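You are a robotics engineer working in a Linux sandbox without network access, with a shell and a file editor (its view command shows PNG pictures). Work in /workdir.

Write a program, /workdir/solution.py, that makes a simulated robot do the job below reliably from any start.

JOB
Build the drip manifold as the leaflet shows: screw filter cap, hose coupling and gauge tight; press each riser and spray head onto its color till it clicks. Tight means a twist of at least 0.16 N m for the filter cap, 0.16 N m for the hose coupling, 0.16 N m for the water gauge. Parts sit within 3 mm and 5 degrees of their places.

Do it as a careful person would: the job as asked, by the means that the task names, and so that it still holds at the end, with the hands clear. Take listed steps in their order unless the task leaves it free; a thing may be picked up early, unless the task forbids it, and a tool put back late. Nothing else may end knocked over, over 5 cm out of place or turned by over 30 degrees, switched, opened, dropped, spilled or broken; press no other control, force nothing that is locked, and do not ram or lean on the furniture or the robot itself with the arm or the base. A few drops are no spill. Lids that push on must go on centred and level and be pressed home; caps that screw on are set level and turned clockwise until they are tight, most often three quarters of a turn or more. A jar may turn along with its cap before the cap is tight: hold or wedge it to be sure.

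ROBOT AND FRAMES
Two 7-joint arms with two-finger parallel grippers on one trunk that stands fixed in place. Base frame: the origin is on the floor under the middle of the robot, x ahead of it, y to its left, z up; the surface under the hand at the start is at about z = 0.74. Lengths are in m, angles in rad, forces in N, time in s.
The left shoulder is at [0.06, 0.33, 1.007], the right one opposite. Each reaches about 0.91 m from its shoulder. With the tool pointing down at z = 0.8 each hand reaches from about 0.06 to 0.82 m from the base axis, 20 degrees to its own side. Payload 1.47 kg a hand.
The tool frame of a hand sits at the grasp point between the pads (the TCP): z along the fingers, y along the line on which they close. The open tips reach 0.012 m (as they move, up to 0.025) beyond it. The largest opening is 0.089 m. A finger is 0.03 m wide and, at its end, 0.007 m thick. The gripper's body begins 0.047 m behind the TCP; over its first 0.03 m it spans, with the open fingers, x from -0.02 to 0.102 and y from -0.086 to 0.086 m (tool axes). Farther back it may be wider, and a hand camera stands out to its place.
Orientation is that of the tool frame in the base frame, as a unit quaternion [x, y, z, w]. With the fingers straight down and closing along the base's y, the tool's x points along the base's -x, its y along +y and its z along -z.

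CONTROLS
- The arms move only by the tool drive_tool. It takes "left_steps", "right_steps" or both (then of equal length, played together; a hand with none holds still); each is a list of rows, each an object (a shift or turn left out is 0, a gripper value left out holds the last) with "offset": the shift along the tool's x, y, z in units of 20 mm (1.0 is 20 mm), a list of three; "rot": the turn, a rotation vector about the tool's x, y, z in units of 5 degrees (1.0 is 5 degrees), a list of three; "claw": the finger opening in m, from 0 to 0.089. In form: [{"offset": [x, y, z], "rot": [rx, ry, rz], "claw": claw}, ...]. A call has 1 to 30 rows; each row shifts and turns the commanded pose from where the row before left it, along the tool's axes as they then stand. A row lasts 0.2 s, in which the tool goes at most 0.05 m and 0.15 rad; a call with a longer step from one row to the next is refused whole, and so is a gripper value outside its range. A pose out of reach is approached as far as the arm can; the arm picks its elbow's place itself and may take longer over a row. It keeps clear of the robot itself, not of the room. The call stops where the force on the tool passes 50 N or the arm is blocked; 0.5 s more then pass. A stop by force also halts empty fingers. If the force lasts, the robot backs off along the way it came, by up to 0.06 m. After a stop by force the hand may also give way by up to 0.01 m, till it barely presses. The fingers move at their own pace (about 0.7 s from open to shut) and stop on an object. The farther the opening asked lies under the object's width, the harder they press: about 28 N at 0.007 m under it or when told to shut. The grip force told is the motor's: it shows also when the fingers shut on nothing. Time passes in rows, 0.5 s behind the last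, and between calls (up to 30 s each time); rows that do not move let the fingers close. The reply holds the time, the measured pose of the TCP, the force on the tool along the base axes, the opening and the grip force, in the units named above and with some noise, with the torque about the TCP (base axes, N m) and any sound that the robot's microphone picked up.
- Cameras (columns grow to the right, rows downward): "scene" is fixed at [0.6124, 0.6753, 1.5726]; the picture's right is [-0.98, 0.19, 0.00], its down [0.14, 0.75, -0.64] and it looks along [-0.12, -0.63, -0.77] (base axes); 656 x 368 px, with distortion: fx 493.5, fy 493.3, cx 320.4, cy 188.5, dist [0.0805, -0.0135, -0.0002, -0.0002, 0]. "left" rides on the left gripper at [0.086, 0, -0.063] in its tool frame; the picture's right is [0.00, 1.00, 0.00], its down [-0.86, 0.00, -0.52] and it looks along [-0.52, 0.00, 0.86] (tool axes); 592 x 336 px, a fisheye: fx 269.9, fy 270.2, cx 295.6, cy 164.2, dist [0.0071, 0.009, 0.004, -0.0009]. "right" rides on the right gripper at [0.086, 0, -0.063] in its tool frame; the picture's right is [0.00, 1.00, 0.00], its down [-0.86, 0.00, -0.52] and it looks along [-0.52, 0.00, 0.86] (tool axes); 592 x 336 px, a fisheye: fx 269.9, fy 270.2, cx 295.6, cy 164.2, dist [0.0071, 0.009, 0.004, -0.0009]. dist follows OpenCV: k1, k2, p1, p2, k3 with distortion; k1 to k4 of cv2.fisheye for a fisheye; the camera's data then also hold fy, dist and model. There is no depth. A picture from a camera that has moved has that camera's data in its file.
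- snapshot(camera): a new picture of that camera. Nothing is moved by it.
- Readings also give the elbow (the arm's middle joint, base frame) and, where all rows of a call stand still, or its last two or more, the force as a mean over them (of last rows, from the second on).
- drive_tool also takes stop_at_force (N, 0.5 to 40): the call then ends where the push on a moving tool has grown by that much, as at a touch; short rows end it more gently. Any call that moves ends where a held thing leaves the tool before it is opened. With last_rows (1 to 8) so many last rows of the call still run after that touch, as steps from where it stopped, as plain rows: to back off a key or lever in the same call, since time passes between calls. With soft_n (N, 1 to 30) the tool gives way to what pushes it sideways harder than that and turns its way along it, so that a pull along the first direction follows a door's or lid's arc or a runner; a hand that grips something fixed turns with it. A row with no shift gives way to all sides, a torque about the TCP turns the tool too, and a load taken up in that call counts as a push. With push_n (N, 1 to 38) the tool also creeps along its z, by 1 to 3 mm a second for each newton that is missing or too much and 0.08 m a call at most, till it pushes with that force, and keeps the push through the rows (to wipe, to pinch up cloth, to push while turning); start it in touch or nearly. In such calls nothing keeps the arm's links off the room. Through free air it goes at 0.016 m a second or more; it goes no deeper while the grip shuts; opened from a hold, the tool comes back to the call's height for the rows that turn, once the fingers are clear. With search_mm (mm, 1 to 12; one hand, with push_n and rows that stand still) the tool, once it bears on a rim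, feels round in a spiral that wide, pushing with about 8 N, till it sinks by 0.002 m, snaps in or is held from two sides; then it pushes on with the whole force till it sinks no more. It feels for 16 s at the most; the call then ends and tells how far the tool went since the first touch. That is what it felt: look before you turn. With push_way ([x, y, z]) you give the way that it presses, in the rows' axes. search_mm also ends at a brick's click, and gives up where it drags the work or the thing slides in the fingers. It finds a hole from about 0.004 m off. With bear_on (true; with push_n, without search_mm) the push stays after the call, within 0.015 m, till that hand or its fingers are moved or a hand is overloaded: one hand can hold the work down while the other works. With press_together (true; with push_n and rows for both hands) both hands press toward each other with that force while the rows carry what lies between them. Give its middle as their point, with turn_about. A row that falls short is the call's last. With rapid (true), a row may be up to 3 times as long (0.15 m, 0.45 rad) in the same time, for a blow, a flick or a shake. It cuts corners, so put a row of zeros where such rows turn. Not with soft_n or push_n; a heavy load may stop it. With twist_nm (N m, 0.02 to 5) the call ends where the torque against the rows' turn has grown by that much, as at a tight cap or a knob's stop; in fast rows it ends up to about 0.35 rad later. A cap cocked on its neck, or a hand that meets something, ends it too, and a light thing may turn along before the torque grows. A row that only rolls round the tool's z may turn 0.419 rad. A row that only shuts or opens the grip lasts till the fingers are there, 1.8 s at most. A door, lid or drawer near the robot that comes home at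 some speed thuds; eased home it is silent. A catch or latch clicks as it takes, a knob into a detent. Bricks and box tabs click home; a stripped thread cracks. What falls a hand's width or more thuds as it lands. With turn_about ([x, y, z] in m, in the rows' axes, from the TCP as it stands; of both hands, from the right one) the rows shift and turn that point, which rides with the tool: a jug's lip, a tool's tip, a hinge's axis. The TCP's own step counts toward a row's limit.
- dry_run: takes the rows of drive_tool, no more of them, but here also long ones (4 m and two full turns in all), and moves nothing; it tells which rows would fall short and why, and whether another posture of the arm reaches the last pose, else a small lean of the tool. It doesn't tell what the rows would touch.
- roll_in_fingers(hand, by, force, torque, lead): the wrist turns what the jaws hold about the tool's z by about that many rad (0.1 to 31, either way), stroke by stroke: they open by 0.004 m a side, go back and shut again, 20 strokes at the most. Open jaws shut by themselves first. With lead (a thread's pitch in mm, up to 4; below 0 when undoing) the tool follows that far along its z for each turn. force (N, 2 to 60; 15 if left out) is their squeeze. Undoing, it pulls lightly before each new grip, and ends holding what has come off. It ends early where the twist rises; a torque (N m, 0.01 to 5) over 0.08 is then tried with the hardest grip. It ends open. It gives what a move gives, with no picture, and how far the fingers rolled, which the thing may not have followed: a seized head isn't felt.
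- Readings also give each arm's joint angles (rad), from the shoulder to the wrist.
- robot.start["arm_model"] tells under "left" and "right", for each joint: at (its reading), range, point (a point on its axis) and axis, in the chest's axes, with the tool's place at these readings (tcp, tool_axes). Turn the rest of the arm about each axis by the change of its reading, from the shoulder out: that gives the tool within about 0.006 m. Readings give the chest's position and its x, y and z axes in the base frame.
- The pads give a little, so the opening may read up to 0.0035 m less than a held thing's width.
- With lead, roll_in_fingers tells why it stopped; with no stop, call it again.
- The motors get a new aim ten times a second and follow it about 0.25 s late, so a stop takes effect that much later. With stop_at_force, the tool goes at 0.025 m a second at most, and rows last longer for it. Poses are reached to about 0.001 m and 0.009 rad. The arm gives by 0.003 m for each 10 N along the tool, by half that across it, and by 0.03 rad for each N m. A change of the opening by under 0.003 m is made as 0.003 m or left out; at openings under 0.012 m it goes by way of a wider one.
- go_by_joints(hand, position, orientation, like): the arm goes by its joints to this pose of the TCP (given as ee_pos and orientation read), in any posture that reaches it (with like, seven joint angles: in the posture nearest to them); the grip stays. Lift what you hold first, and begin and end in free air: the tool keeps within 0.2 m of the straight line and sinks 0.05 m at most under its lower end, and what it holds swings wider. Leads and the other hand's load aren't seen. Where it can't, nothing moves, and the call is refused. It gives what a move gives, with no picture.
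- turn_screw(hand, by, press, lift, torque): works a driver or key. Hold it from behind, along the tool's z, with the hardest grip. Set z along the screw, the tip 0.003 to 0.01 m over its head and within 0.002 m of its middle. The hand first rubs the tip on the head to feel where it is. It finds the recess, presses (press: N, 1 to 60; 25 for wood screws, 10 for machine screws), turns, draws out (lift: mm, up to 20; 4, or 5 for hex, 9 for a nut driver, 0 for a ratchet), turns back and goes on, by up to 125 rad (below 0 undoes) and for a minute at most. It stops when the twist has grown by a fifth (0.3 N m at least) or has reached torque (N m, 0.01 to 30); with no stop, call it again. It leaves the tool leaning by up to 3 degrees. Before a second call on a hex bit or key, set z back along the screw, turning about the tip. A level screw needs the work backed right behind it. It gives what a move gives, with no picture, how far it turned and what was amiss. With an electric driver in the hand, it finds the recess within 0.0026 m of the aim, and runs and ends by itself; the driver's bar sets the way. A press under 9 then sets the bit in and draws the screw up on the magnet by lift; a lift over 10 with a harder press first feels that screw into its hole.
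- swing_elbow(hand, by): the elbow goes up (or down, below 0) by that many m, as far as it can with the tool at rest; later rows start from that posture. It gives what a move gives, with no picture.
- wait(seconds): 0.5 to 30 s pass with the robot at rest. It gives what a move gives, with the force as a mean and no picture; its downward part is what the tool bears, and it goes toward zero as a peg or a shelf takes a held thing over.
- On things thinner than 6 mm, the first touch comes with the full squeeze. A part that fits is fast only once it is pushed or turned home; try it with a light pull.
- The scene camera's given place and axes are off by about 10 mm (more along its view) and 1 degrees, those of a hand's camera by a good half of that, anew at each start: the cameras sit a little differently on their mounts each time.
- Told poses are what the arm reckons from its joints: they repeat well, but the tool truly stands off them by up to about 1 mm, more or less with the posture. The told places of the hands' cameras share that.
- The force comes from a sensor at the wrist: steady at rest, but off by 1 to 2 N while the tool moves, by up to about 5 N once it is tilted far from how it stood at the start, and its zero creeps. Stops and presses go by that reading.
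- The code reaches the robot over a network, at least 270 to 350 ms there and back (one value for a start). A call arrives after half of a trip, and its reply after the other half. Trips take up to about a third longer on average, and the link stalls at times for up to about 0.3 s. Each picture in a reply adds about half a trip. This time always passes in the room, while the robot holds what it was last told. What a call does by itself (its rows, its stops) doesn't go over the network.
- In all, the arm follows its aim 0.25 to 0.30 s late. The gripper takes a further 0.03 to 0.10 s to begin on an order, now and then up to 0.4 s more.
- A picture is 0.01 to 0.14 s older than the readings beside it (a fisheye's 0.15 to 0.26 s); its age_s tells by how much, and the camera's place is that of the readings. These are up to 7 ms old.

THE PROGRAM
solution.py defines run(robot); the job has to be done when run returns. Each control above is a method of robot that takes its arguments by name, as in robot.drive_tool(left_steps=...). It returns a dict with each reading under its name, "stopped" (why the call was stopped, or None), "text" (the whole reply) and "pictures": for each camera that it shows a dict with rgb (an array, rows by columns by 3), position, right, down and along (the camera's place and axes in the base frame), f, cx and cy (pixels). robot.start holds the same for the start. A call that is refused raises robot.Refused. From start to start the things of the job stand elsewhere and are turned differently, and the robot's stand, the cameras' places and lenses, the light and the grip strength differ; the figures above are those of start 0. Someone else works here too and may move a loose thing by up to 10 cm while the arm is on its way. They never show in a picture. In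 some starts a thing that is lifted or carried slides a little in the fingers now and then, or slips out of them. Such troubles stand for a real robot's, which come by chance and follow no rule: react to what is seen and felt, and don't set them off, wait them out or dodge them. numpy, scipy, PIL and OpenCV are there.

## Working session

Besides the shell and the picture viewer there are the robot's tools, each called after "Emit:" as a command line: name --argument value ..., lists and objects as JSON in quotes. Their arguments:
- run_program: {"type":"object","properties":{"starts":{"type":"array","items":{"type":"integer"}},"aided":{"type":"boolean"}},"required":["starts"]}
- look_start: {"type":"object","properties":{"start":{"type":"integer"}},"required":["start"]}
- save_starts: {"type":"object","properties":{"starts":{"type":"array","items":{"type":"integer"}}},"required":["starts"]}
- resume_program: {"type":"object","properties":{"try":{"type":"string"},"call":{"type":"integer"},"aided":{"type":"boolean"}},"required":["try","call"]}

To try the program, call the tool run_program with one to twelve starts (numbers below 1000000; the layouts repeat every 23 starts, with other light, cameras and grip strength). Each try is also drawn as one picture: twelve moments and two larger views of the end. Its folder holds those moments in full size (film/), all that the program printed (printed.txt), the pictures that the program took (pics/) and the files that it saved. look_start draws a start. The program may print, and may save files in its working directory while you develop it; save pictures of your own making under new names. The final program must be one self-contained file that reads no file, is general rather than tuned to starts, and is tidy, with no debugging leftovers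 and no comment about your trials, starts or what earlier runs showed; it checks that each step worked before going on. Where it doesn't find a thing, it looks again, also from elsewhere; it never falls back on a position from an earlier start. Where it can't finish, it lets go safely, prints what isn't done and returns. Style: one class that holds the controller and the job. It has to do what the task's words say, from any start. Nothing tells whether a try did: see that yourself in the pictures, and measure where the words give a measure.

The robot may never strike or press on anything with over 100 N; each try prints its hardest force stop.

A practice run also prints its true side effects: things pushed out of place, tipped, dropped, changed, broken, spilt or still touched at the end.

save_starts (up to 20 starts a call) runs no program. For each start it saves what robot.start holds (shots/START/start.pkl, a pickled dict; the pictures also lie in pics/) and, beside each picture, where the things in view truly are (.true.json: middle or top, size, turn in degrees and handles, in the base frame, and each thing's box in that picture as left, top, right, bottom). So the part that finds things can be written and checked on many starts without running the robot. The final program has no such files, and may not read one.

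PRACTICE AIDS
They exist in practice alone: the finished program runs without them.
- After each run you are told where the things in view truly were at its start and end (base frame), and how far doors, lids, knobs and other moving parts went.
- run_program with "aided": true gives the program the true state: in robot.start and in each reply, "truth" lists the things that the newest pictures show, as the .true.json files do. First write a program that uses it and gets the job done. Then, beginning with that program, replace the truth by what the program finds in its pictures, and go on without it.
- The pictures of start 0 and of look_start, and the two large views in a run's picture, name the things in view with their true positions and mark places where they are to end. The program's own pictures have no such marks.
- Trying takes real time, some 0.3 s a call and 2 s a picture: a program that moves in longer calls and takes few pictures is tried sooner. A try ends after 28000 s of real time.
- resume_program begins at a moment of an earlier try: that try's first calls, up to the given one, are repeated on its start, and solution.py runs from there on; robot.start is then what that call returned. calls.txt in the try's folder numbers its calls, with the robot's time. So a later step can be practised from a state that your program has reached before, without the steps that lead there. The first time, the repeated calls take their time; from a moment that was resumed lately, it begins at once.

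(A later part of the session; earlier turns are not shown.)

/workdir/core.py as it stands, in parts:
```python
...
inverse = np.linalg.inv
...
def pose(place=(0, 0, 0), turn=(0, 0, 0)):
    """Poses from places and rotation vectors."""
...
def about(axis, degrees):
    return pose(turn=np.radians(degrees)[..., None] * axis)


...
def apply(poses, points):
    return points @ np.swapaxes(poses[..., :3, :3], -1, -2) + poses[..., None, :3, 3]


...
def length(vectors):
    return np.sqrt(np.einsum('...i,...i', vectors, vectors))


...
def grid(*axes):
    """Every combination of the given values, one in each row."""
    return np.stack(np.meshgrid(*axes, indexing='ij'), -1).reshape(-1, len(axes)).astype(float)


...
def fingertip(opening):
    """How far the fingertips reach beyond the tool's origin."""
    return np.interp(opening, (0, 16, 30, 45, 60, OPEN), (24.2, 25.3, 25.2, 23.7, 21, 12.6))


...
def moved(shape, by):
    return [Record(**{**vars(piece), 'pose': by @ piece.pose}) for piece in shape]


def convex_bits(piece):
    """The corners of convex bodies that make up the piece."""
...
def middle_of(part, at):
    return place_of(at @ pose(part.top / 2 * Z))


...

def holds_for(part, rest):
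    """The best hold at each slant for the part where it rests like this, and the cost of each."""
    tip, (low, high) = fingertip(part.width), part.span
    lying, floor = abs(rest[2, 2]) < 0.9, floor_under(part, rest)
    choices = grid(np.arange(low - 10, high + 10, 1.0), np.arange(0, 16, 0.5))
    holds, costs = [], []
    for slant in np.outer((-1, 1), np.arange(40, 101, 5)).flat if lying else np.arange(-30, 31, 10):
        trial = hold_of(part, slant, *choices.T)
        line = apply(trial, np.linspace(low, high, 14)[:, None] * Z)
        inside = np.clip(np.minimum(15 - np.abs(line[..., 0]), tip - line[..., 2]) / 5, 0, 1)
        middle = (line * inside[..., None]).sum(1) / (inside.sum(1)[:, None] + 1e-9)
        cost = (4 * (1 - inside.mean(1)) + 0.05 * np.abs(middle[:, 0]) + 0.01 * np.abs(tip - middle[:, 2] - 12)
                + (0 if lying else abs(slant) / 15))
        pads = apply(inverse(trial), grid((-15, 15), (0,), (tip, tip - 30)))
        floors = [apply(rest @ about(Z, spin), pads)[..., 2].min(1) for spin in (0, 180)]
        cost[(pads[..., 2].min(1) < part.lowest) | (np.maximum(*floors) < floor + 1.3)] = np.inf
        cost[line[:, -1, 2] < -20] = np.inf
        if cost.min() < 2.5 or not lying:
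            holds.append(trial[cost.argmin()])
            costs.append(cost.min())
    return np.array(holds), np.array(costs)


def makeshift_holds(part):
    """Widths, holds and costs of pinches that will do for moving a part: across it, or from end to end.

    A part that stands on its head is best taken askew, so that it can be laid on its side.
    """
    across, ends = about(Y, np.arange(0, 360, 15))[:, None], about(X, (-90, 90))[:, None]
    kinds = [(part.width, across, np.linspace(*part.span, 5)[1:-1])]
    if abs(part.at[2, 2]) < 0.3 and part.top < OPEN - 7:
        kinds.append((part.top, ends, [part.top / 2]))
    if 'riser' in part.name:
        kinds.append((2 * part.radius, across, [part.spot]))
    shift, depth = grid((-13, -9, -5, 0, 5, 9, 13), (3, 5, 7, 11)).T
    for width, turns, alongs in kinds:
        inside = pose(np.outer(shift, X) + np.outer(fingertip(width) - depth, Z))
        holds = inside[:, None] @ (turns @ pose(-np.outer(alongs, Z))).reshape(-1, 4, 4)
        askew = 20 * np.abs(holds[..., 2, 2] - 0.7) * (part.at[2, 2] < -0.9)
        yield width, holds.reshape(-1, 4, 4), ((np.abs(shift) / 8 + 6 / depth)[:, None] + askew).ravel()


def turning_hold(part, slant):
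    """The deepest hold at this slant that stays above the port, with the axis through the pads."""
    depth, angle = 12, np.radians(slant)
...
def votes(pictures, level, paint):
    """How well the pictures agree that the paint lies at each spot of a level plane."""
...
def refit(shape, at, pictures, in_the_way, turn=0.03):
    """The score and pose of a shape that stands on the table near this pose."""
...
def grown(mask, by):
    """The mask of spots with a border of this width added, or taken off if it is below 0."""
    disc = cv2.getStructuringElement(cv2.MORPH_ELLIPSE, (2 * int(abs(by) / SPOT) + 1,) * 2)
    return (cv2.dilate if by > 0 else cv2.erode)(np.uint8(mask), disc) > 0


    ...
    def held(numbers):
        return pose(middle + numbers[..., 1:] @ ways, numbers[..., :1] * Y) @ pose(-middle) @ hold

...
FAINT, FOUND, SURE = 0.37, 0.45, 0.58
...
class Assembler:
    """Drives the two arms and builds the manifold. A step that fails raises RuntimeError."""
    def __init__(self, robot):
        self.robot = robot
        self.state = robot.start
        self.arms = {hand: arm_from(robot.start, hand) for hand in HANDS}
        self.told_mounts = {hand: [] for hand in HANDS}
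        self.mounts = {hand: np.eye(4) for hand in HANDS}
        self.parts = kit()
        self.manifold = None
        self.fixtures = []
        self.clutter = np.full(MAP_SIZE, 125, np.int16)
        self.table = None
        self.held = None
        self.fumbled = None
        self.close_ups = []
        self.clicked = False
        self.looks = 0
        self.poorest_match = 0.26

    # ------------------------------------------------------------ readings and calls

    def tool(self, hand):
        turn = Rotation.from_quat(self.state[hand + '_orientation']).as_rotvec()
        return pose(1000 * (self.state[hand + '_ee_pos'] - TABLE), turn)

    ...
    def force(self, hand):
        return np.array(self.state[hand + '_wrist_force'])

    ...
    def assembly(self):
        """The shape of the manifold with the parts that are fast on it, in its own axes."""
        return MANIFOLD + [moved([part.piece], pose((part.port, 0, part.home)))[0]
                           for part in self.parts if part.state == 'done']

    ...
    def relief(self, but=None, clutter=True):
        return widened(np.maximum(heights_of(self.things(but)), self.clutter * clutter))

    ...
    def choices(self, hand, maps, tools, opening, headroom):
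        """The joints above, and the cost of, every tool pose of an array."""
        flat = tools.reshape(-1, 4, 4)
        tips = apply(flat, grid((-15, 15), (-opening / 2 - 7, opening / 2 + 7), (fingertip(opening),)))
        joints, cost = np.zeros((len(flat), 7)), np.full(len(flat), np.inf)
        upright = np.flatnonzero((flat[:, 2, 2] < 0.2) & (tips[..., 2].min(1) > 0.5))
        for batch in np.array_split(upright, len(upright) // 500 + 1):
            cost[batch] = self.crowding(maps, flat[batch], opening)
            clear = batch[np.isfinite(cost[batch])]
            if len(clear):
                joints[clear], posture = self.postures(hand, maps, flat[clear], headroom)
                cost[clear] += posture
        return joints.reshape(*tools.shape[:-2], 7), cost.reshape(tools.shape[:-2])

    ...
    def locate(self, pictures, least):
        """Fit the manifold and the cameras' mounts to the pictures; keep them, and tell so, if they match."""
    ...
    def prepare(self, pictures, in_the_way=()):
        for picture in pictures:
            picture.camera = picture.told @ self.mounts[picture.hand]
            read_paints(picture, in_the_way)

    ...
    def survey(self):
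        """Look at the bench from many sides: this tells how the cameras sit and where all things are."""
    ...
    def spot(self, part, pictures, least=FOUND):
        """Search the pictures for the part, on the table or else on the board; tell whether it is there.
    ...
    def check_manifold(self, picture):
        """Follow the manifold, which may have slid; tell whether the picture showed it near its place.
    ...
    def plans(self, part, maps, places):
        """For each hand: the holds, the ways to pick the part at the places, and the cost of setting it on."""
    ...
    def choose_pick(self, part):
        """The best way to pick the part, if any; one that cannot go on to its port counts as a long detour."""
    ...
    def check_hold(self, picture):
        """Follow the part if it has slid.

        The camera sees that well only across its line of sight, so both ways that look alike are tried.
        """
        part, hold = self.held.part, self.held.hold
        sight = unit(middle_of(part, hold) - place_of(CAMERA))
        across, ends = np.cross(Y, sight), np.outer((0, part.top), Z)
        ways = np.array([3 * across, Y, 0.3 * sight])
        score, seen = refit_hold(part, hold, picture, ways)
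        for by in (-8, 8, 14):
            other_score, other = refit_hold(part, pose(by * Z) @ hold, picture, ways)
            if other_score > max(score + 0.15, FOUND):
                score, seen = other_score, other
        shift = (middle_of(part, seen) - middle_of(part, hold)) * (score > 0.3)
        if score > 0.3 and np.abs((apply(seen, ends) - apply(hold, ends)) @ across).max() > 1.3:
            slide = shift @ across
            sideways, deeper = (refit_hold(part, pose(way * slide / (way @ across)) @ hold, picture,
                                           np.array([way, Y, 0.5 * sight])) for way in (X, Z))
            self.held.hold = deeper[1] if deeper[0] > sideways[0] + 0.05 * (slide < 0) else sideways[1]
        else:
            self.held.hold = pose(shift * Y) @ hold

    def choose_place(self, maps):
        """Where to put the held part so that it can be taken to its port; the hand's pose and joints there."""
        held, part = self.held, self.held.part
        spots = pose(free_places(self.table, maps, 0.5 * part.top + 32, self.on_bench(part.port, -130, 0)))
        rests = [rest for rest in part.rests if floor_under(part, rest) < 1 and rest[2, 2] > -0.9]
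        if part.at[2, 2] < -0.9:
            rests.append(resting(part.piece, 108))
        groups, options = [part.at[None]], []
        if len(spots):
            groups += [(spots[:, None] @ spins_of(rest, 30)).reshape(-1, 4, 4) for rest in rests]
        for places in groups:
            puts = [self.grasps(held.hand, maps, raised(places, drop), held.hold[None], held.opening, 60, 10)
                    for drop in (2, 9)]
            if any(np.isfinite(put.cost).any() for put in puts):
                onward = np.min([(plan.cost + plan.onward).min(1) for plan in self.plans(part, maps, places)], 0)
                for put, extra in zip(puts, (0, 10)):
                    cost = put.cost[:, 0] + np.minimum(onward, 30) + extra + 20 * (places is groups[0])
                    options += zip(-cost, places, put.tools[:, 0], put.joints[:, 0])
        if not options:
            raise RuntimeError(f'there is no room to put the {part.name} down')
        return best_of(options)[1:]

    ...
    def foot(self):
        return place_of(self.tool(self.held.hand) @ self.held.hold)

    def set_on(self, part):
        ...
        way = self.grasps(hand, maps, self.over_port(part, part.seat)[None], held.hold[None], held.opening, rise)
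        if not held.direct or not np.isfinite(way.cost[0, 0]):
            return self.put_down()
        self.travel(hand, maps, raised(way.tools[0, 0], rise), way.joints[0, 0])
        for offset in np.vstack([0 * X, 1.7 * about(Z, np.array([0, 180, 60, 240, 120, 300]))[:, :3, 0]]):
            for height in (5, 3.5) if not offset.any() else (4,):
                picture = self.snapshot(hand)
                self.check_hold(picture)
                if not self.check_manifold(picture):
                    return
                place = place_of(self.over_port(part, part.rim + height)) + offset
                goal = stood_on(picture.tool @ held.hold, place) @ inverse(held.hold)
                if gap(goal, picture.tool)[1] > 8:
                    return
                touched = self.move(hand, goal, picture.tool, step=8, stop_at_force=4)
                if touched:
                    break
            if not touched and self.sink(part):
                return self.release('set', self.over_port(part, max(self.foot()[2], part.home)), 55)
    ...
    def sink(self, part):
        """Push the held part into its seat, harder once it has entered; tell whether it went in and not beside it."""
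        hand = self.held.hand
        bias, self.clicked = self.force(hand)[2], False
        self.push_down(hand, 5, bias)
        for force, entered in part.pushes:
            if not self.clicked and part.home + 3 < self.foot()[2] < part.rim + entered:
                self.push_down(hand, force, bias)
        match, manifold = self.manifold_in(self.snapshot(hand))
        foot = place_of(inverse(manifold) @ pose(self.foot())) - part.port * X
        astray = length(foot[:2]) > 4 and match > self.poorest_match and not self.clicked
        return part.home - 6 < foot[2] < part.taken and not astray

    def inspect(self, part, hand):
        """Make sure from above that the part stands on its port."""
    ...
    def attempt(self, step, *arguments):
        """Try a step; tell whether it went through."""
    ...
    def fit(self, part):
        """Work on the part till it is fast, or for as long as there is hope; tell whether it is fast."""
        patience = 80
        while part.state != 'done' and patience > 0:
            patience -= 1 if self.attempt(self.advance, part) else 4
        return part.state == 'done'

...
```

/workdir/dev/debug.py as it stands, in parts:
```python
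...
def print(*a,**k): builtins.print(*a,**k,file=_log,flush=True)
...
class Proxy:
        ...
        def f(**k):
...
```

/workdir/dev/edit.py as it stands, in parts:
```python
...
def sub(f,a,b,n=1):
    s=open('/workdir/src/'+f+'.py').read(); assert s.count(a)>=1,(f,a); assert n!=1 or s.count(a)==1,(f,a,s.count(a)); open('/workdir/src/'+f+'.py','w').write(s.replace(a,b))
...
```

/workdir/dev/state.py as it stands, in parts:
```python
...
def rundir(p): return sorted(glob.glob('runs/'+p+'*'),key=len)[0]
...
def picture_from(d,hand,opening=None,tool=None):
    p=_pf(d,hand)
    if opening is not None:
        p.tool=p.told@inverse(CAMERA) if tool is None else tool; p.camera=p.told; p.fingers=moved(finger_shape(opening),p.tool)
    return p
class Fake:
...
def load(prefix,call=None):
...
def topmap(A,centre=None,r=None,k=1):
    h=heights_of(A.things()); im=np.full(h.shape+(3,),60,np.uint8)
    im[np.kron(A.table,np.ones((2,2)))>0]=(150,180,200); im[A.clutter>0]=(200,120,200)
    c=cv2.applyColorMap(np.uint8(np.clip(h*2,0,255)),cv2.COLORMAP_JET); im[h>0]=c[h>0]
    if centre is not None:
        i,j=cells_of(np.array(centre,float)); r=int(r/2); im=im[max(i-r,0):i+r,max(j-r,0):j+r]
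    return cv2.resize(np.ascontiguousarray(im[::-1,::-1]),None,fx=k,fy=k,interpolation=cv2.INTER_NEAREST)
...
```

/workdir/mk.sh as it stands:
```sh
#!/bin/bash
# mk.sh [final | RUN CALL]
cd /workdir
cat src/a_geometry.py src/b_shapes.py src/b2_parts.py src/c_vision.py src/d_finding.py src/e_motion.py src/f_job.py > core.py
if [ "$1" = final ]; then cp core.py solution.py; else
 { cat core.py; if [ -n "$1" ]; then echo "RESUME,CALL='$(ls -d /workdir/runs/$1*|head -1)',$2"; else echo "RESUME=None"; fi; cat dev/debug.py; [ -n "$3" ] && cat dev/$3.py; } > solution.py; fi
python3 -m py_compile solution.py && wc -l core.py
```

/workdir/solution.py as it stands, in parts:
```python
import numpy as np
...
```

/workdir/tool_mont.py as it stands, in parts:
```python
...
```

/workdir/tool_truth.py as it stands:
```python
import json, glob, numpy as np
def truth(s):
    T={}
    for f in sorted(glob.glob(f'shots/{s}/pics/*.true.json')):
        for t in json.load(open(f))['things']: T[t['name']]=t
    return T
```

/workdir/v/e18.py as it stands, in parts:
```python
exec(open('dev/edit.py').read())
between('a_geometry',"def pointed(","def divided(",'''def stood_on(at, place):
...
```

```bash
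cd /workdir && cat src/d_finding.py
```

```text
# ---------------------------------------------------------------- finding things on the table

SPOT = 2 * CELL
SPOTS = grid(*(corner + SPOT * np.arange(size // 2) for corner, size in zip(MAP_CORNER, MAP_SIZE)), (0,))
SPOTS = SPOTS.reshape(MAP_SIZE[0] // 2, MAP_SIZE[1] // 2, 3)


def best_of(scored):
    return max(scored, key=lambda entry: entry[0])


def read_paints(picture, in_the_way=()):
    """Note at half size how the picture fits each paint, and how far its view is free."""
    pixels = np.dstack(np.meshgrid(*(np.arange(0, size, 2) for size in picture.rgb.shape[1::-1])))
    ways = rays_through(picture, pixels[::2, ::2])
    depth = np.minimum(free_sight(picture, ways.reshape(-1, 3), in_the_way), 9000).reshape(ways.shape[:2])
    depth = cv2.resize(cv2.erode(np.float32(depth), None), pixels.shape[1::-1], interpolation=cv2.INTER_NEAREST)
    picture.depth = depth * in_view(picture, pixels)
    fits = paint_fits(picture.rgb[::2, ::2] * picture.gains)
    picture.fits = np.ascontiguousarray(np.moveaxis(np.uint8(255 * fits), -1, 0))


def sightings(picture, level, paint):
    """For the spots of a level plane: how well each shows the paint, and how well it is seen."""
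    points = np.float32(apply(inverse(picture.camera), SPOTS + level * Z))
    pixels, distance = np.float32(project(picture, points) / 2), length(points)
    seen = cv2.remap(picture.depth, pixels, None, cv2.INTER_NEAREST) > distance
    fit = cv2.remap(picture.fits[PAINT_NUMBER[paint]], pixels, None, cv2.INTER_LINEAR) / 255
    return fit * seen, seen * np.minimum(300 / distance, 1) ** 2


def votes(pictures, level, paint):
    """How well the pictures agree that the paint lies at each spot of a level plane."""
    total, weight = 0, 0.2
    for picture in pictures:
        fit, seen = sightings(picture, level, paint)
        total, weight = total + fit * seen, weight + seen
    return total / weight


def blurred(values, by):
    return cv2.GaussianBlur(np.float32(values), None, by / SPOT)


def best_match(marks, yaws):
    """The pose on the table at which marks, each a map and a place on the thing, add up highest."""
    found = []
    for turned in about(Z, yaws):
        match = sum(np.roll(values, np.rint(-turned[:2, :2] @ place / SPOT).astype(int), (0, 1))
                    for values, place in marks)
        found.append((match.max(), pose(SPOTS.reshape(-1, 3)[match.argmax()]) @ turned))
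    return best_of(found)[1]


def rough_manifold(pictures):
    """The manifold by its coloured tags and rings."""
    marks = [(blurred(votes(pictures, level, colour), 5), (x, y))
             for colour, x in SOCKETS.items() for level, y in ((18, -32), (60, 0))]
    board = blurred(votes(pictures, 18, 'board'), 5) / 4
    marks += [(board, place) for place in grid((-160, -50, 60, 160), (32,))]
    return best_match(marks, np.arange(0, 360, 3))


def calibrate(pictures, manifold):
    """The score and pose of the manifold, fitted together with the way each camera sits on its hand."""
    def placed(numbers):
        return manifold @ pose(numbers[..., :3], numbers[..., 3:4] * Z)

    def mount(numbers, hand):
        own = numbers[..., 4 + 6 * HANDS.index(hand):]
        return pose(own[..., :3], own[..., 3:6])

    numbers, score = align(
        MANIFOLD, pictures, lambda n, picture: inverse(picture.camera @ mount(n, picture.hand)) @ placed(n),
        [8, 8, 0.1, 0.04] + 2 * [3, 3, 4, 0.008, 0.008, 0.008], (9, 5, 3, 2, 2))
    return score, placed(numbers), {hand: mount(numbers, hand) for hand in HANDS}


def leaflets(pictures, manifold):
    """The shapes of the sheets of paper that lean back behind the line of the manifold."""
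    bare = sum(fit * (seen > 0.2) for fit, seen in (sightings(p, 0, 'wood') for p in pictures)) > 0.8
    spots = apply(inverse(manifold), SPOTS)
    paper = ~bare & (blurred(votes(pictures, 0, 'white'), 6) > 0.25) & (np.abs(spots[..., 1] - 95) < 50)
    paper = cv2.morphologyEx(np.uint8(paper), cv2.MORPH_OPEN, np.ones((3, 3))) > 0
    count, labels = cv2.connectedComponents(cv2.dilate(np.uint8(paper), np.ones((9, 9))))
    shape = []
    for sheet in (spots[paper & (labels == k)] for k in range(1, count)):
        (left, front, _), right = np.percentile(sheet, 0.5, axis=0) - SPOT, sheet[:, 0].max() + SPOT
        before = (left < spots[..., 0]) & (spots[..., 0] < right) & (np.abs(spots[..., 1] - front + 60) < 60)
        if len(sheet) * SPOT ** 2 > 3000 and bare[before].mean() > 0.15:
            at = manifold @ pose(front * Y)
            shape += [box((left, 0, 0), (right, 3, 300), at=at @ about(X, -27)),
                      box((left, 135, 0), (right, 200, 268), at=at)]
    return shape


def refit(shape, at, pictures, in_the_way, turn=0.03):
    """The score and pose of a shape that stands on the table near this pose."""
    def placed(numbers):
        return at @ pose(numbers[..., :3], numbers[..., 3:] * Z)

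    numbers, score = align(shape, pictures, lambda n, picture: inverse(picture.camera) @ placed(n),
                           (4, 4, 0.03, turn), (8, 4, 2, 2), in_the_way)
    return score, placed(numbers)


def blocks(pictures, parts, in_the_way):
    """The shapes of the gauge's block, a pale square with a hole, and of the one that holds the risers."""
    pale = votes(pictures, 17, 'pale wood')
    marks = [(pale, place[::way]) for place in grid((-18, -8, 8, 18), (-18, 18)) for way in (1, -1)]
    marks += [(-pale, place[::way]) for place in grid((-12, 12), (-33, 33)) for way in (1, -1)]
    square = best_match(marks + [(-4 * pale, (0, 0))], np.arange(0, 90, 10))
    near = nearest_views(pictures, place_of(square) + 20 * Z, in_the_way)
    shape = moved([GAUGE_BLOCK], best_of(refit([GAUGE_BLOCK], square @ about(Z, yaw), near, in_the_way, 0.2)
                                         for yaw in (0, 30, 60))[1])
    feet = [place_of(part.at) * (1, 1, 0) for part in parts
            if part.at is not None and 'riser' in part.name and part.at[2, 2] > 0.9]
    if len(feet) > 1:
        apart, one, other = best_of((length(other - one), one, other) for one in feet for other in feet)
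        row = pose(one, np.arctan2(*(other - one)[1::-1]) * Z)
        shape.append(box((-24, -24, 0), (apart + 24, 24, 19), at=row))
    return shape


def grown(mask, by):
    """The mask of spots with a border of this width added, or taken off if it is below 0."""
    disc = cv2.getStructuringElement(cv2.MORPH_ELLIPSE, (2 * int(abs(by) / SPOT) + 1,) * 2)
    return (cv2.dilate if by > 0 else cv2.erode)(np.uint8(mask), disc) > 0


def table_and_clutter(pictures, known):
    """Where the table is, and a height map of the things on it that are not known.

    Things with shiny sides mirror the wood; they are told by their bright tops.
    """
    bare = cv2.medianBlur(np.uint8(votes(pictures, 0, 'wood') > 0.3), 3)
    _, labels, figures, _ = cv2.connectedComponentsWithStats(1 - bare)
    small = (figures[:, cv2.CC_STAT_AREA] * SPOT ** 2 < 30000)[labels] & (bare == 0)
    explained = grown(heights_of(known)[::2, ::2] > 0, 20)
    _, labels, figures, _ = cv2.connectedComponentsWithStats(np.uint8(grown((bare > 0) | small | explained, -16)))
    table = grown(labels == 1 + figures[1:, cv2.CC_STAT_AREA].argmax(), 24) & ((bare > 0) | small)
    shiny = grown(grown(grown((votes(pictures, 52, 'white') > 0.5) & table & ~explained, 8), -20), 16)
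    return table, np.kron(np.int16(55) * (small & ~explained | shiny), np.ones((2, 2), np.int16))


def free_places(table, maps, room, near):
    """Some places on the table, close to a point, that have this much room round them."""
    free = cv2.distanceTransform(np.uint8(table & (maps[0][::2, ::2] == 0)), cv2.DIST_L2, 5) * SPOT
    cost = np.where(free > 0.6 * room, length(SPOTS - near) + 15 * np.maximum(room - free, 0), np.inf)
    places = []
    while len(places) < 7 and np.isfinite(cost.min()):
        places.append(SPOTS.reshape(-1, 3)[cost.argmin()])
        cost[length(SPOTS - places[-1]) < 60] = np.inf
    return np.reshape(places, (-1, 3))


def sees(picture, place, in_the_way):
    point = apply(inverse(picture.camera), place[None])
    return (in_view(picture, project(picture, point), 12)
            & (free_sight(picture, unit(point), in_the_way) > length(point)))[0]


def nearest_views(pictures, place, in_the_way):
    """The three pictures that show the place from closest by."""
    showing = [picture for picture in pictures if sees(picture, place, in_the_way)]
    return sorted(showing, key=lambda picture: length(place_of(picture.camera) - place))[:3]


def settle(part, at, pictures, in_the_way, reaches=(5, 3, 2), spread=4.0):
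    """Shift and turn the part on the table till it matches the pictures; its score and pose."""
    middle = apply(at, part.spot * Z[None])[0]
    close = any(length(place_of(picture.camera) - middle) < 200 for picture in pictures)
    stands = abs(at[2, 2]) > 0.9
    piece, paint = part.lying if part.lying and not stands else (part.piece if close else part.from_afar, part.paint)

    def placed(numbers):
        return pose(middle + numbers[..., :3], numbers[..., 3:] * Z) @ pose(-middle) @ at

    numbers, score = align([piece], pictures, lambda n, picture: inverse(picture.camera) @ placed(n),
                           (spread, spread, 1e-3, 0.4), reaches, in_the_way)
    at = placed(numbers)
    score = np.sqrt(score * likeness(piece, paint, at, pictures, in_the_way))
    if part.shading:
        score *= 0.88 + 0.25 * shade_match(part.shading, at, pictures, in_the_way)
    stands_oddly = stands and abs(part.rests[0][2, 2]) < 0.9
    return score * (0.88 if stands_oddly else 1), at


def spins_of(rest, step=45):
    """The rest turned all ways round that look different."""
    return about(Z, np.arange(0, 360, step if abs(rest[2, 2]) < 0.9 else 360)) @ rest


def right_way_up(part, at, pictures, in_the_way):
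    """The pose or its reverse: a standing spray head has the same outline either way up, but its hole is dark."""
    if not part.shading or abs(at[2, 2]) < 0.99:
        return at
    return max((at, end_for_end(part, at)),
               key=lambda way: shade_match(part.shading, way, pictures, in_the_way) + 0.08 * way[2, 2])


def best_rest(part, score, at, pictures, in_the_way):
    """The given score and pose, unless the part matches better another way round in the same place."""
    if len(part.rests) > 2:
        under = pose(middle_of(part, at) * (1, 1, 0) + floor_under(part, at) * Z)
        other = best_of(settle(part, turned, pictures, in_the_way, (6, 3, 2))
                        for rest in part.rests for turned in under @ spins_of(rest))
        if other[0] > score + 0.02:
            score, at = other
    return score, right_way_up(part, at, pictures, in_the_way)


def confirm(part, at, picture, in_the_way):
    """The best score and pose of the part near this pose."""
    return best_rest(part, *settle(part, at, [picture], in_the_way, (10, 5, 3, 2)), [picture], in_the_way)


def search(part, pictures, in_the_way, allowed, floor=0):
    """The best score and pose of the part on this floor, among the allowed spots where its paint shows."""
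    found, ways = [], list(zip(raised(part.rests, floor), part.marks))
    if part.known and not floor:
        ways += [(rest, part.marks[0]) for rest in part.propped]
    for rest, (paint, mark, radius) in ways:
        across, _, level = apply(rest, mark * Z[None])[0]
        shown = votes(pictures, level, paint)
        peaks = (blurred(shown, 0.5 * radius) - 0.8 * blurred(shown, 1.5 * radius)) * allowed
        tops = np.flatnonzero((peaks == cv2.dilate(peaks, np.ones((7, 7)))) & (peaks > max(0.08, 0.4 * peaks.max())))
        for top in sorted(tops, key=lambda k: -peaks.flat[k])[:5]:
            spot = SPOTS.reshape(-1, 3)[top]
            near = nearest_views(pictures, spot + level * Z, in_the_way)
            tries = [settle(part, at, near[:1], in_the_way, (5, 3))
                     for at in pose(spot) @ spins_of(pose(-across * X) @ rest)]
            for score, at in sorted(tries, key=lambda entry: -entry[0])[:3]:
                if score > 0.2:
                    score, at = settle(part, at, near, in_the_way, (3, 2, 2))
                    found.append((score * (1 if part.known or paint == part.paint else 0.6), at, near))
    found = [entry for entry in found if allowed[tuple(k // 2 for k in cells_of(middle_of(part, entry[1])))]]
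    score, at, near = best_of([(0.0, None, []), *found])
    return best_rest(part, score, at, near, in_the_way) if near else (score, at)


def on_port(part, port, pictures, in_the_way):
    """The best score and pose of the part if it has stayed on its port, where a spray head may have tipped."""
    near = nearest_views(pictures, place_of(port) + (part.rim + 12) * Z, in_the_way)
    poses = [raised(port, part.seat), raised(port, part.home)]
    if 'head' in part.name:
        yaws, tilts = grid(np.arange(0, 360, 45), (28, 46)).T
        poses += list(raised(port, part.rim) @ about(Z, yaws) @ about(Y, tilts))
    return best_of([(0.0, None), *(settle(part, at, near, in_the_way, (4, 2, 2), 1.0) for at in poses if near)])


def refit_hold(part, hold, picture, ways):
    """The score and hold of the part between the fingers, which may have turned a little and gone about these ways."""
    middle = apply(hold, np.mean(part.span) * Z[None])[0]

    def held(numbers):
        return pose(middle + numbers[..., 1:] @ ways, numbers[..., :1] * Y) @ pose(-middle) @ hold

    numbers, score = align([part.piece], [picture], lambda n, _: inverse(picture.camera) @ picture.tool @ held(n),
                           (0.015, 1, 1, 1), (8, 4, 2, 2))
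    hold = held(numbers)
    return np.sqrt(score * likeness(part.piece, part.paint, picture.tool @ hold, [picture])), hold
```

```bash
cd /workdir && ./mk.sh final >/dev/null && cat >> dev/state.py <<'EOF'
def raw_pic(f,opening=88.7):
    d=json.load(open(f[:-3]+'json')); d['rgb']=cv2.imread(f)[...,::-1]; d['position']=np.array(d['position'])
    p=picture_from(d,f.split('_')[-1][:-4],opening); p.file=f; return p
def resurvey(prefix):
    """Redo the survey of a run without state files from its pictures."""
    run=rundir(prefix); s=int(run.split('start')[1])%23
    A=Assembler(Fake(pickle.load(open(f'shots/{s}/start.pkl','rb'))))
    F=[f for f in sorted(glob.glob(run+'/pics/*.png'),key=lambda f:int(f.split('/')[-1].split('_')[0])) if 'scene' not in f]
    P=[raw_pic(f) for f in F[:16]]
    def fm():
        assert A.locate(P[:2],FAINT); return P[:2]
    A.find_manifold=fm; A.tour=lambda:P[2:]; A.survey(); A.P={p.name:p for p in A.parts}; A.pics=P; A.rest=F[16:]
    return A
EOF
cat > v/s218.py <<'EOF'
exec(open('dev/state.py').read())
A=resurvey('052_start218')
for p in A.parts: print(p.name,p.state,None if p.at is None else (middle_of(p,p.at),p.at[:3,2]))
for n in list(A.P)[:4]: A.P[n].state='done'
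cv2.imwrite('v/m1.png',topmap(A,(600,-100,0),420,2))
part=A.P['red riser']
for clutter in (True,False):
    maps=A.relief(part,clutter)
    print(clutter,[(pl.hand,pl.cost.min().round(2),pl.onward.min().round(2)) for pl in A.plans(part,maps,part.at[None])])
w=A.choose_pick(part); print(w.hand,w.width,w.opening,w.clutter,w.direct,w.tool[:3,2],middle_of(part,w.hold))
pickle.dump({k:v for k,v in vars(A).items() if k not in('robot','state','find_manifold','tour','pics')},open('v/A218.pkl','wb'))
EOF
./py v/s218.py
```

```text
filter screen loose (array([841.72, 365.12,  23.  ]), array([0., 0., 1.]))
filter cap loose (array([605.93,  92.99,  14.  ]), array([0., 0., 1.]))
hose coupling loose (array([791.76, 216.86,  13.1 ]), array([-0.77, -0.59, -0.24]))
water gauge loose (array([453.36, -44.05,  18.95]), array([0., 0., 1.]))
red riser loose (array([ 590.3 , -336.49,    8.73]), array([-0.64, -0.76, -0.1 ]))
yellow riser loose (array([ 465.09, -198.37,   47.5 ]), array([0., 0., 1.]))
green riser loose (array([ 329.22, -109.46,   55.  ]), array([0., 0., 1.]))
blue riser loose (array([ 419.67, -168.84,   62.5 ]), array([0., 0., 1.]))
red spray head loose (array([ 566.61, -293.56,    8.3 ]), array([ 0.94, -0.34,  0.  ]))
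yellow spray head loose (array([508.89,  30.47,   8.3 ]), array([-0.55, -0.83,  0.  ]))
green spray head loose (array([ 468.98, -113.09,    8.3 ]), array([-0.98,  0.19,  0.  ]))
blue spray head loose (array([736.28, 174.15,   8.3 ]), array([-0.98, -0.2 ,  0.  ]))
True [('left', np.float64(inf), np.float64(2.59)), ('right', np.float64(inf), np.float64(0.73))]
False [('left', np.float64(inf), np.float64(2.59)), ('right', np.float64(1.74), np.float64(0.73))]
right 12.5 19.5 True False [ 0.2  -0.03 -0.98] [-3.75  0.   22.06]
```

View /workdir/v/m1.png

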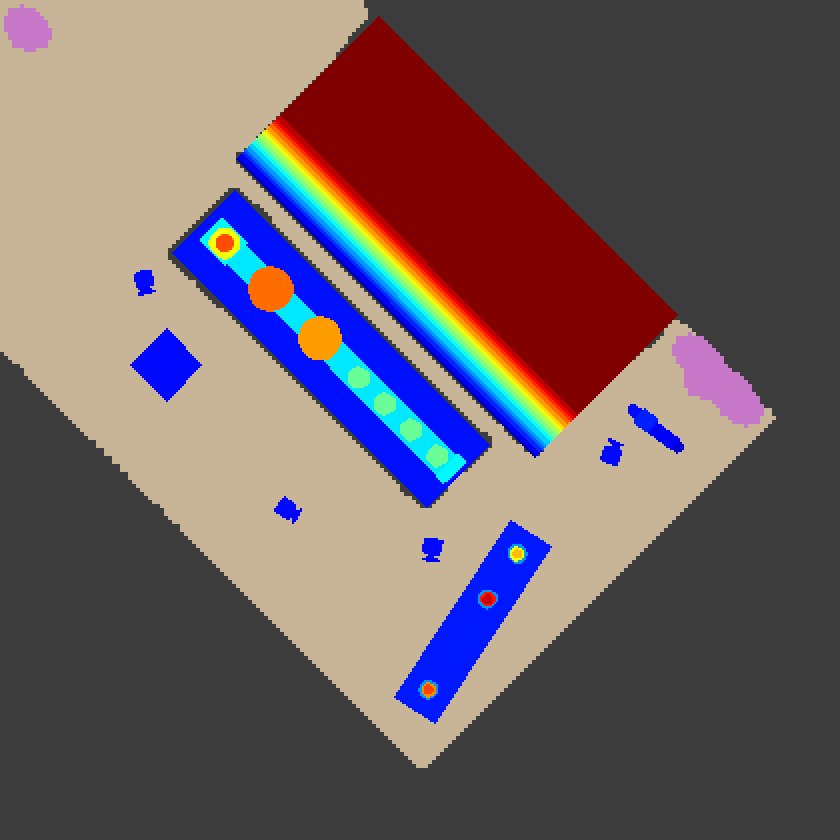

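```bash
cd /workdir && grep -l "50 N\|too great\|too high\|passed" runs/0[2345]*/log.txt | head; grep -ho "stopped in row [0-9]* ([a-z ]*): [^;']*" runs/0[2345]*/log.txt | sed 's/stopped in row [0-9]* ([a-z ]*)//' | sed 's/[0-9.]\+/N/g' | sort | uniq -c | sort -rn | head -12
```

```text
runs/020_start13/log.txt
runs/027_start20/log.txt
runs/027_start50/log.txt
runs/028_start8/log.txt
runs/029_start72/log.txt
runs/030_start33/log.txt
runs/033_start43/log.txt
runs/033_start44/log.txt
runs/033_start45/log.txt
runs/033_start48/log.txt
    389 : the force on the tool changed by as much as was asked
    298 : the torque grew by the amount asked
     49 : the arm was blocked
     38 : the arm was blocked (hand on something outside)
     33 : the force on the tool passed its limit at N N (the readings are from after the stop)
     29 : the held thing left the tool
```

```bash
cd /workdir && for f in $(grep -l "passed its limit" runs/0[345]*/log.txt); do awk -v f=$(dirname $f | cut -c6-) '/^==/{s=$0} /passed its limit/{print f, s; print "    " substr(p,1,120); print "    " substr($0,1,110), ($0~/snap/?"SNAP":"")} /^[0-9]+ [lr] /{p=$0}' $f; done | head -70; grep -h "passed its limit" runs/033_start43/log.txt | cut -c90-600
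```

```text
030_start33 == green spray head set call 544 t 968.2 cpu 32
    558 l 2  t 989.1 [622.5 -36.7 185.6] F [-0.6 -0.4 22. ] T [0.   0.06 0.  ] w 0.0 q 2.375 
    559 l 2  t 990.5 [622.7 -36.7 182.1] F [ 0.3 -0.1  1.1] T [0.07 0.08 0.  ] w 0.0 q 2.374 ['heard: snap', 'stop SNAP
033_start43 == water gauge set call 204 t 411.9 cpu 31
    235 l 2  t 489.4 [633.5 -53.3  99.2] F [-0.3  0.5  2.2] T [-0.02  0.05  0.01] w 41.6 q 2.751 
    236 l 18 {'twist_nm': 0.08} t 495.1 [635.3 -52.1  96.9] F [ 3.4 -0.4  0. ] T [ 0.09 -0.23  0.  ] w 42.0 q [ 0. 
033_start44 == red spray head set call 417 t 752.9 cpu 36
    429 r 2  t 771.3 [585.   75.9 155.7] F [ 1.1 -0.5 17.9] T [ 0.02 -0.06  0.02] w 0.0 q 1.367 
    430 r 2  t 772.5 [585.   75.5 152.4] F [-0.2 -0.2  1.6] T [-0.02 -0.01  0.02] w 0.0 q 1.367 ['heard: snap', 's SNAP
033_start45 == red riser loose call 270 t 561.3 cpu 31
    279 r 4 {'stop_at_force': 5} t 578.7 [520.7 -14.   34.1] F [ 0.1 -0.2  0.2] T [ 0.04  0.   -0.01] w 23.2 q 0.106 
    280 r 1  t 580.0 [521.6 -14.   37.5] F [ 0.7 -0.6  4.2] T [ 0.04 -0.03 -0.01] w 0.0 q 0.108 ['stopped in row 1 
033_start45 == red riser loose call 282 t 583.4 cpu 31
    287 r 4 {'stop_at_force': 5} t 590.8 [517.8  -8.9  34.4] F [0.  0.  0.4] T [ 0.02 -0.03  0.  ] w 22.8 q 0.164 
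    288 r 1  t 591.9 [518.6  -7.1  36.9] F [0.6 1.  3.4] T [ 0.09  0.02 -0.03] w 9.9 q 0.162 ['stopped in row 1 (r 
033_start45 == red riser loose call 382 t 749.1 cpu 38
    387 r 4 {'stop_at_force': 5} t 756.3 [459.9 -76.7  34.3] F [ 0.2 -0.3  0.1] T [ 0.07  0.03 -0.01] w 22.8 q -2.295 
    388 r 1  t 757.6 [460.8 -76.1  37.1] F [-0.8 -0.6  3.6] T [0.04 0.1  0.  ] w 0.0 q -2.3 ['stopped in row 1 (ri 
033_start48 == hose coupling set call 179 t 358.2 cpu 27
    238 l 18  t 512.9 [585.5 270.2  86.5] F [-0.8  0.2 -0.2] T [-0.04 -0.09  0.  ] w 28.8 q [ 0.17  0.37 -0.06  1.99  0.03  
    239 l 14 {'stop_at_force': 3} t 514.6 [585.5 270.5  93.1] F [-0.7  0.7  0.9] T [ 0.   -0.04  0.  ] w 28.8 q [  
033_start49 == blue spray head set call 504 t 950.5 cpu 41
    516 r 2  t 969.5 [ 599.3 -191.7  201.4] F [-1.4 -0.3 21. ] T [ 0.03  0.04 -0.02] w 0.0 q 1.873 
    517 r 2  t 970.8 [ 599.5 -191.8  197.9] F [-0.7 -0.3  1.4] T [ 0.04  0.01 -0.02] w 0.0 q 1.874 ['heard: snap', SNAP
039_start26 == green spray head set call 490 t 899.3 cpu 37
    506 l 2  t 923.1 [ 600.5 -155.9  186.5] F [ 5.9  0.6 22.9] T [-0.13  0.1  -0.07] w 0.0 q -0.639 
    507 l 2  t 924.4 [ 599.5 -156.4  184.2] F [1.9 1.  0.9] T [-0.11  0.19 -0.07] w 0.0 q -0.637 ['heard: snap', ' SNAP
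039_start55 == green spray head set call 529 t 959.6 cpu 38
    546 r 2  t 990.1 [ 695.5 -118.1  185.8] F [-2.6 -0.5 24.4] T [0.09 0.15 0.02] w 0.0 q -2.182 
    547 r 2  t 991.3 [ 695.2 -118.3  182.7] F [ 0.  -0.3  2.6] T [0.07 0.06 0.02] w 0.0 q -2.182 ['heard: snap', ' SNAP
039_start55 == blue spray head set call 573 t 1035.8 cpu 40
    589 r 2  t 1065.6 [ 694.3 -154.8  201.1] F [ 0.  -0.7 20.5] T [0.09 0.   0.02] w 0.0 q -2.257 
    590 r 2  t 1066.8 [ 694.1 -154.8  197.7] F [-0.1 -0.5  2. ] T [0.06 0.04 0.02] w 0.0 q -2.257 ['heard: snap',  SNAP
039_start63 == green spray head set call 473 t 878.5 cpu 34
    490 r 2  t 910.0 [627.9 -88.2 186. ] F [ 0.5 -0.1 25.3] T [0.11 0.   0.01] w 0.0 q -0.796 
    491 r 2  t 911.4 [627.8 -88.7 182.6] F [-0.7 -0.7  2.2] T [0.04 0.08 0.02] w 0.0 q -0.794 ['heard: snap', 'sto SNAP
041_start73 == red spray head set call 842 t 1525.9 cpu 77
    856 r 2  t 1547.9 [ 676.6 -129.2  156.6] F [-2.   0.8 25.5] T [0.06 0.32 0.02] w 0.0 q 0.937 
    857 r 2  t 1549.2 [ 675.9 -129.5  153.5] F [ 1.1 -0.1  0.9] T [-0.01  0.22 -0.01] w 0.0 q 0.937 ['heard: snap' SNAP
041_start75 == filter cap held call 205 t 362.7 cpu 42
    212 l 6 {'push_n': 4.9} t 376.2 [631.2  62.8 108.9] F [-0.5 -0.8  4.7] T [0.03 0.03 0.  ] w 43.6 q 0.75 
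    214 l 2  t 377.8 [631.6  65.9 107.8] F [-2.4  1.9  0.2] T [ 0.03 -0.05 -0.05] w 43.2 q 0.749 ['stopped in row  
042_start65 == blue spray head set call 1032 t 2060.9 cpu 318
    1045 r 2  t 2081.2 [ 657.8 -263.6  201.4] F [-0.4  1.  21.6] T [0.   0.06 0.  ] w 0.0 q 1.009 
    1046 r 2  t 2082.6 [ 657.4 -263.5  198. ] F [-0.3  0.   0.2] T [-0.02  0.02  0.  ] w 0.0 q 1.011 ['heard: snap SNAP
042_start70 == yellow spray head set call 491 t 873.0 cpu 47
    508 r 2  t 906.1 [ 682.5 -162.2  171.2] F [-1.4 -0.2 23.5] T [0.01 0.08 0.01] w 0.0 q -0.827 
    509 r 2  t 907.5 [ 682.  -161.9  168. ] F [-1.2  0.4  1.5] T [-0.02  0.06  0.  ] w 0.0 q -0.827 ['heard: snap' SNAP
044_start65 == yellow riser loose call 200 t 404.9 cpu 17
    204 r 9 {'stop_at_force': 3} t 419.4 [ 603.8 -302.9   37.1] F [ 0.7  0.8 -0.1] T [-0.1   0.11 -0.08] w 0.0 q [ 0.32  0.4
    205 r 16 {'push_n': 4} t 423.7 [ 570.3 -315.5   33.5] F [0.8 0.6 0.4] T [-0.05  0.13 -0.08] w 0.0 q [ 0.34  0. 
  0.  ] w 42.0 q [ 0.23  1.06  0.73  0.99 -0.66  1.29 -0.42] ['stopped in row 12 (left hand): the force on the tool passed its limit at 50 N (the readings are from after the stop); the commanded pose is now the measured one']
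```

```bash
cd /workdir && cat > /tmp/e.py <<'EOF'
exec(open('dev/edit.py').read())
# makeshift holds on a riser's shaft keep off its collar
sub('b2_parts','''def holds_for(part, rest):
''','''def pad_corners(part, holds):
    """The corners of the pads in the part's axes."""
    return apply(inverse(holds), grid((-15, 15), (0,), fingertip(part.width) - np.array([0, 30])))


def holds_for(part, rest):
''')
sub('b2_parts','''        pads = apply(inverse(trial), grid((-15, 15), (0,), (tip, tip - 30)))
''','''        pads = pad_corners(part, trial)
''')
sub('b2_parts','''        askew = 20 * np.abs(holds[..., 2, 2] - 0.7) * (part.at[2, 2] < -0.9)
        yield width, holds.reshape(-1, 4, 4), ((np.abs(shift) / 8 + 6 / depth)[:, None] + askew).ravel()
''','''        askew = 20 * np.abs(holds[..., 2, 2] - 0.7) * (part.at[2, 2] < -0.9)
        holds, cost = holds.reshape(-1, 4, 4), ((np.abs(shift) / 8 + 6 / depth)[:, None] + askew).ravel()
        if 'riser' in part.name and width == part.width:
            cost[pad_corners(part, holds)[..., 2].min(1) < part.lowest] = np.inf
        yield width, holds, cost
''')
sub('b2_parts','''    A part that stands on its head is best taken askew, so that it can be laid on its side.
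''','''    A part that stands on its head is best taken askew, so that it can be laid on its side. Pads on a riser's
    shaft must keep off its collar.
''')
# variety after setbacks
sub('e_motion','''        self.looks = 0
''','''        self.looks = 0
        self.setbacks = 0
        self.chance = np.random.default_rng(0)
''')
sub('e_motion','''        """The joints above, and the cost of, every tool pose of an array."""
''','''        """The joints above, and the cost of, every tool pose of an array.

        After setbacks the costs vary by chance, so that a way that fails is not taken over and over.
        """
''')
sub('e_motion','''                cost[clear] += posture
''','''                cost[clear] += posture - self.chance.gumbel(0, min(self.setbacks // 2, 2) / 2, len(clear))
''')
sub('f_job','''        patience = 80
        while part.state != 'done' and patience > 0:
            patience -= 1 if self.attempt(self.advance, part) else 4
''','''        steps = self.setbacks = 0
        while part.state != 'done' and steps + 3 * self.setbacks < 80:
            steps += 1
            self.setbacks += not self.attempt(self.advance, part)
''')
# a head has to be wedged
sub('f_job','''        astray = length(foot[:2]) > 4 and match > self.poorest_match and not self.clicked
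        return part.home - 6 < foot[2] < part.taken and not astray
''','''        astray = length(foot[:2]) > 4 and match > self.poorest_match
        slack = 'head' in part.name and self.force(hand)[2] - bias < 7
        return part.home - 6 < foot[2] < part.taken and (self.clicked or not (astray or slack))
''')
sub('f_job','''        """Push the held part into its seat, harder once it has entered; tell whether it went in and not beside it."""
''','''        """Push the held part into its seat, harder once it has entered; tell whether it went in and not beside it.

        A spray head that does not bear the push has missed its riser.
        """
''')
# a part that slid far is taken anew
sub('f_job','''        """Follow the part if it has slid.
''','''        """Follow the part if it has slid; one that has slid far is to be put down and taken anew.
''')
sub('f_job','''            self.held.hold = deeper[1] if deeper[0] > sideways[0] + 0.05 * (slide < 0) else sideways[1]
''','''            self.held.hold = deeper[1] if deeper[0] > sideways[0] + 0.05 * (slide < 0) else sideways[1]
            self.held.direct = abs(slide) < 3.5
''')
sub('f_job','''                if not self.check_manifold(picture):
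                    return
                place''','''                if not self.check_manifold(picture) or not held.direct:
                    return
                place''')
sub('f_job','''for drop in (2, 9)]''','''for drop in (2, 9, 20)]''')
sub('f_job','''zip(puts, (0, 10))''','''zip(puts, (0, 10, 25))''')
sub('d_finding','''(votes(pictures, 52, 'white') > 0.5) & table & ~explained, 8), -20), 16)
''','''bright & grown(table, -40) & ~explained, 8), -20), 16)
''')
sub('d_finding','''    shiny = grown(''','''    bright = votes(pictures, 52, 'white') > 0.5
    shiny = grown(''')
sub('d_finding','''they are told by their bright tops.''','''they are told by their bright tops, except near the table's edge, where
    the room shows behind.''')
EOF
python3 /tmp/e.py; ./mk.sh final; awk 'length>120' core.py
grep -ho "hold \[.*SLID.*" runs/0{29,30,31,33,39,40,48,50,51}*/log.txt | awk -F'[][]' '{split($4,a," "); split($6,t," "); printf "%.1f/%.1f ", sqrt(a[1]^2+a[3]^2), sqrt(t[1]^2+t[3]^2)}'; echo; grep -h "  hold \[" runs/0{29,30,31,33,39,40,48,50,51}*/log.txt | wc -l
cat > v/s213.py <<'EOF'
exec(open('dev/state.py').read())
A=resurvey('052_start213')
for n in list(A.P)[:10]: A.P[n].state='done'
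part=A.P['green spray head']; part.state='lost'
A.manifold=pose((633,-33,0))@about(Z,-90)
P=[raw_pic('runs/052_start213/pics/%s.png'%n,0) for n in ('547_right','550_right','553_right')]
A.prepare(P,moved(A.assembly(),A.manifold)+A.fixtures); A.manifold=refit(A.assembly(),A.manifold,P,())[1]
print(A.spot(part,P),middle_of(part,inverse(A.manifold)@part.at),(inverse(A.manifold)@part.at)[:3,2])
for f in A.fixtures: 
    b=apply(inverse(A.manifold),convex_bits(f).reshape(-1,3)); print(b.min(0),b.max(0))
cv2.imwrite('v/m1.png',topmap(A,(650,-100,0),250,3))
print(A.choose_pick(part))
pickle.dump({k:v for k,v in vars(A).items() if k not in('robot','state','find_manifold','tour','pics')},open('v/A213.pkl','wb'))
EOF
./py v/s213.py; ./py v/s218.py | tail -3; grep -n "def tightened" -B32 -A8 src/b_shapes.py src/a_geometry.py | cut -d- -f3- | head -70
```

```text
1884 core.py
3.6/5.5 1.5/0.7 2.2/2.5 3.6/1.4 1.7/1.9 4.2/1.9 4.9/5.1 2.1/2.4 4.4/10.0 6.4/6.0 1.9/1.3 1.8/0.3 3.8/3.3 3.3/2.4 2.6/0.5 2.2/2.7 1.8/0.8 3.3/3.4 9.7/9.4 1.8/0.6 1.7/4.1 2.0/3.9 2.4/1.5 1.9/3.7 0.9/2.5 
1532
True [93.   50.84  8.29] [ 0.21 -0.98  0.  ]
[-215.96   62.05   -1.38] [208.3  201.43 267.28]
[-215.8   197.05   -0.02] [208.37 262.56 267.98]
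[-731.9    65.7    -1.38] [-515.8   204.83  267.28]
[-731.74  200.7    -0.02] [-515.73  265.96  267.98]
[ 252.22 -115.88   -0.01] [303.65 -64.45  16.99]
[ 251.28 -173.1    -0.01] [304.84  38.47  18.99]
None
True [('left', np.float64(inf), np.float64(2.59)), ('right', np.float64(1.74), np.float64(0.73))]
False [('left', np.float64(inf), np.float64(2.59)), ('right', np.float64(1.74), np.float64(0.73))]
right 12.5 23.5 True True [ 0.07  0.08 -0.99] [-13.     0.    20.56]

CELL = 2.0
MAP_CORNER = np.array([100.0, -700.0])
MAP_SIZE = (500, 700)


def cells_of(points):
    cells = np.rint((points[..., :2] - MAP_CORNER) / CELL).astype(int)
    return np.clip(cells[..., 0], 0, MAP_SIZE[0] - 1), np.clip(cells[..., 1], 0, MAP_SIZE[1] - 1)


def heights_of(shape):
    """The shape seen from above, as the height of its top in every cell of the map."""
    heights = np.zeros(MAP_SIZE, np.int16)
    bits = [bit for piece in shape for bit in convex_bits(piece)]
    for bit in sorted(bits, key=lambda bit: bit[:, 2].max()):
        hull = cv2.convexHull(np.stack(cells_of(bit)[::-1], 1).astype(np.int32))
        cv2.fillConvexPoly(heights, hull, int(round(bit[:, 2].max())))
    return heights


def widened(heights):
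    """Copies of the map with everything on it grown by some margins."""
    maps = {0: heights}
    for k in range(1, 41):
        heights = cv2.dilate(heights, cv2.getStructuringElement(
            cv2.MORPH_CROSS if k % 2 else cv2.MORPH_RECT, (3, 3)))
        if k * CELL in (2, 6, 16, 56, 80):
            maps[k * CELL] = heights
    return maps


src/b_shapes.py:67:def tightened(maps):
    """The maps with less room to spare."""
    return {**maps, 2: maps[0], 6: maps[2]}


def intrusion(maps, points, margin, on_table=False):
    """How deep the deepest of each set of points lies within the margin round things."""
    heights = maps[margin][cells_of(points)]
    floor = heights + (margin * (heights > 0) if on_table else margin)
```

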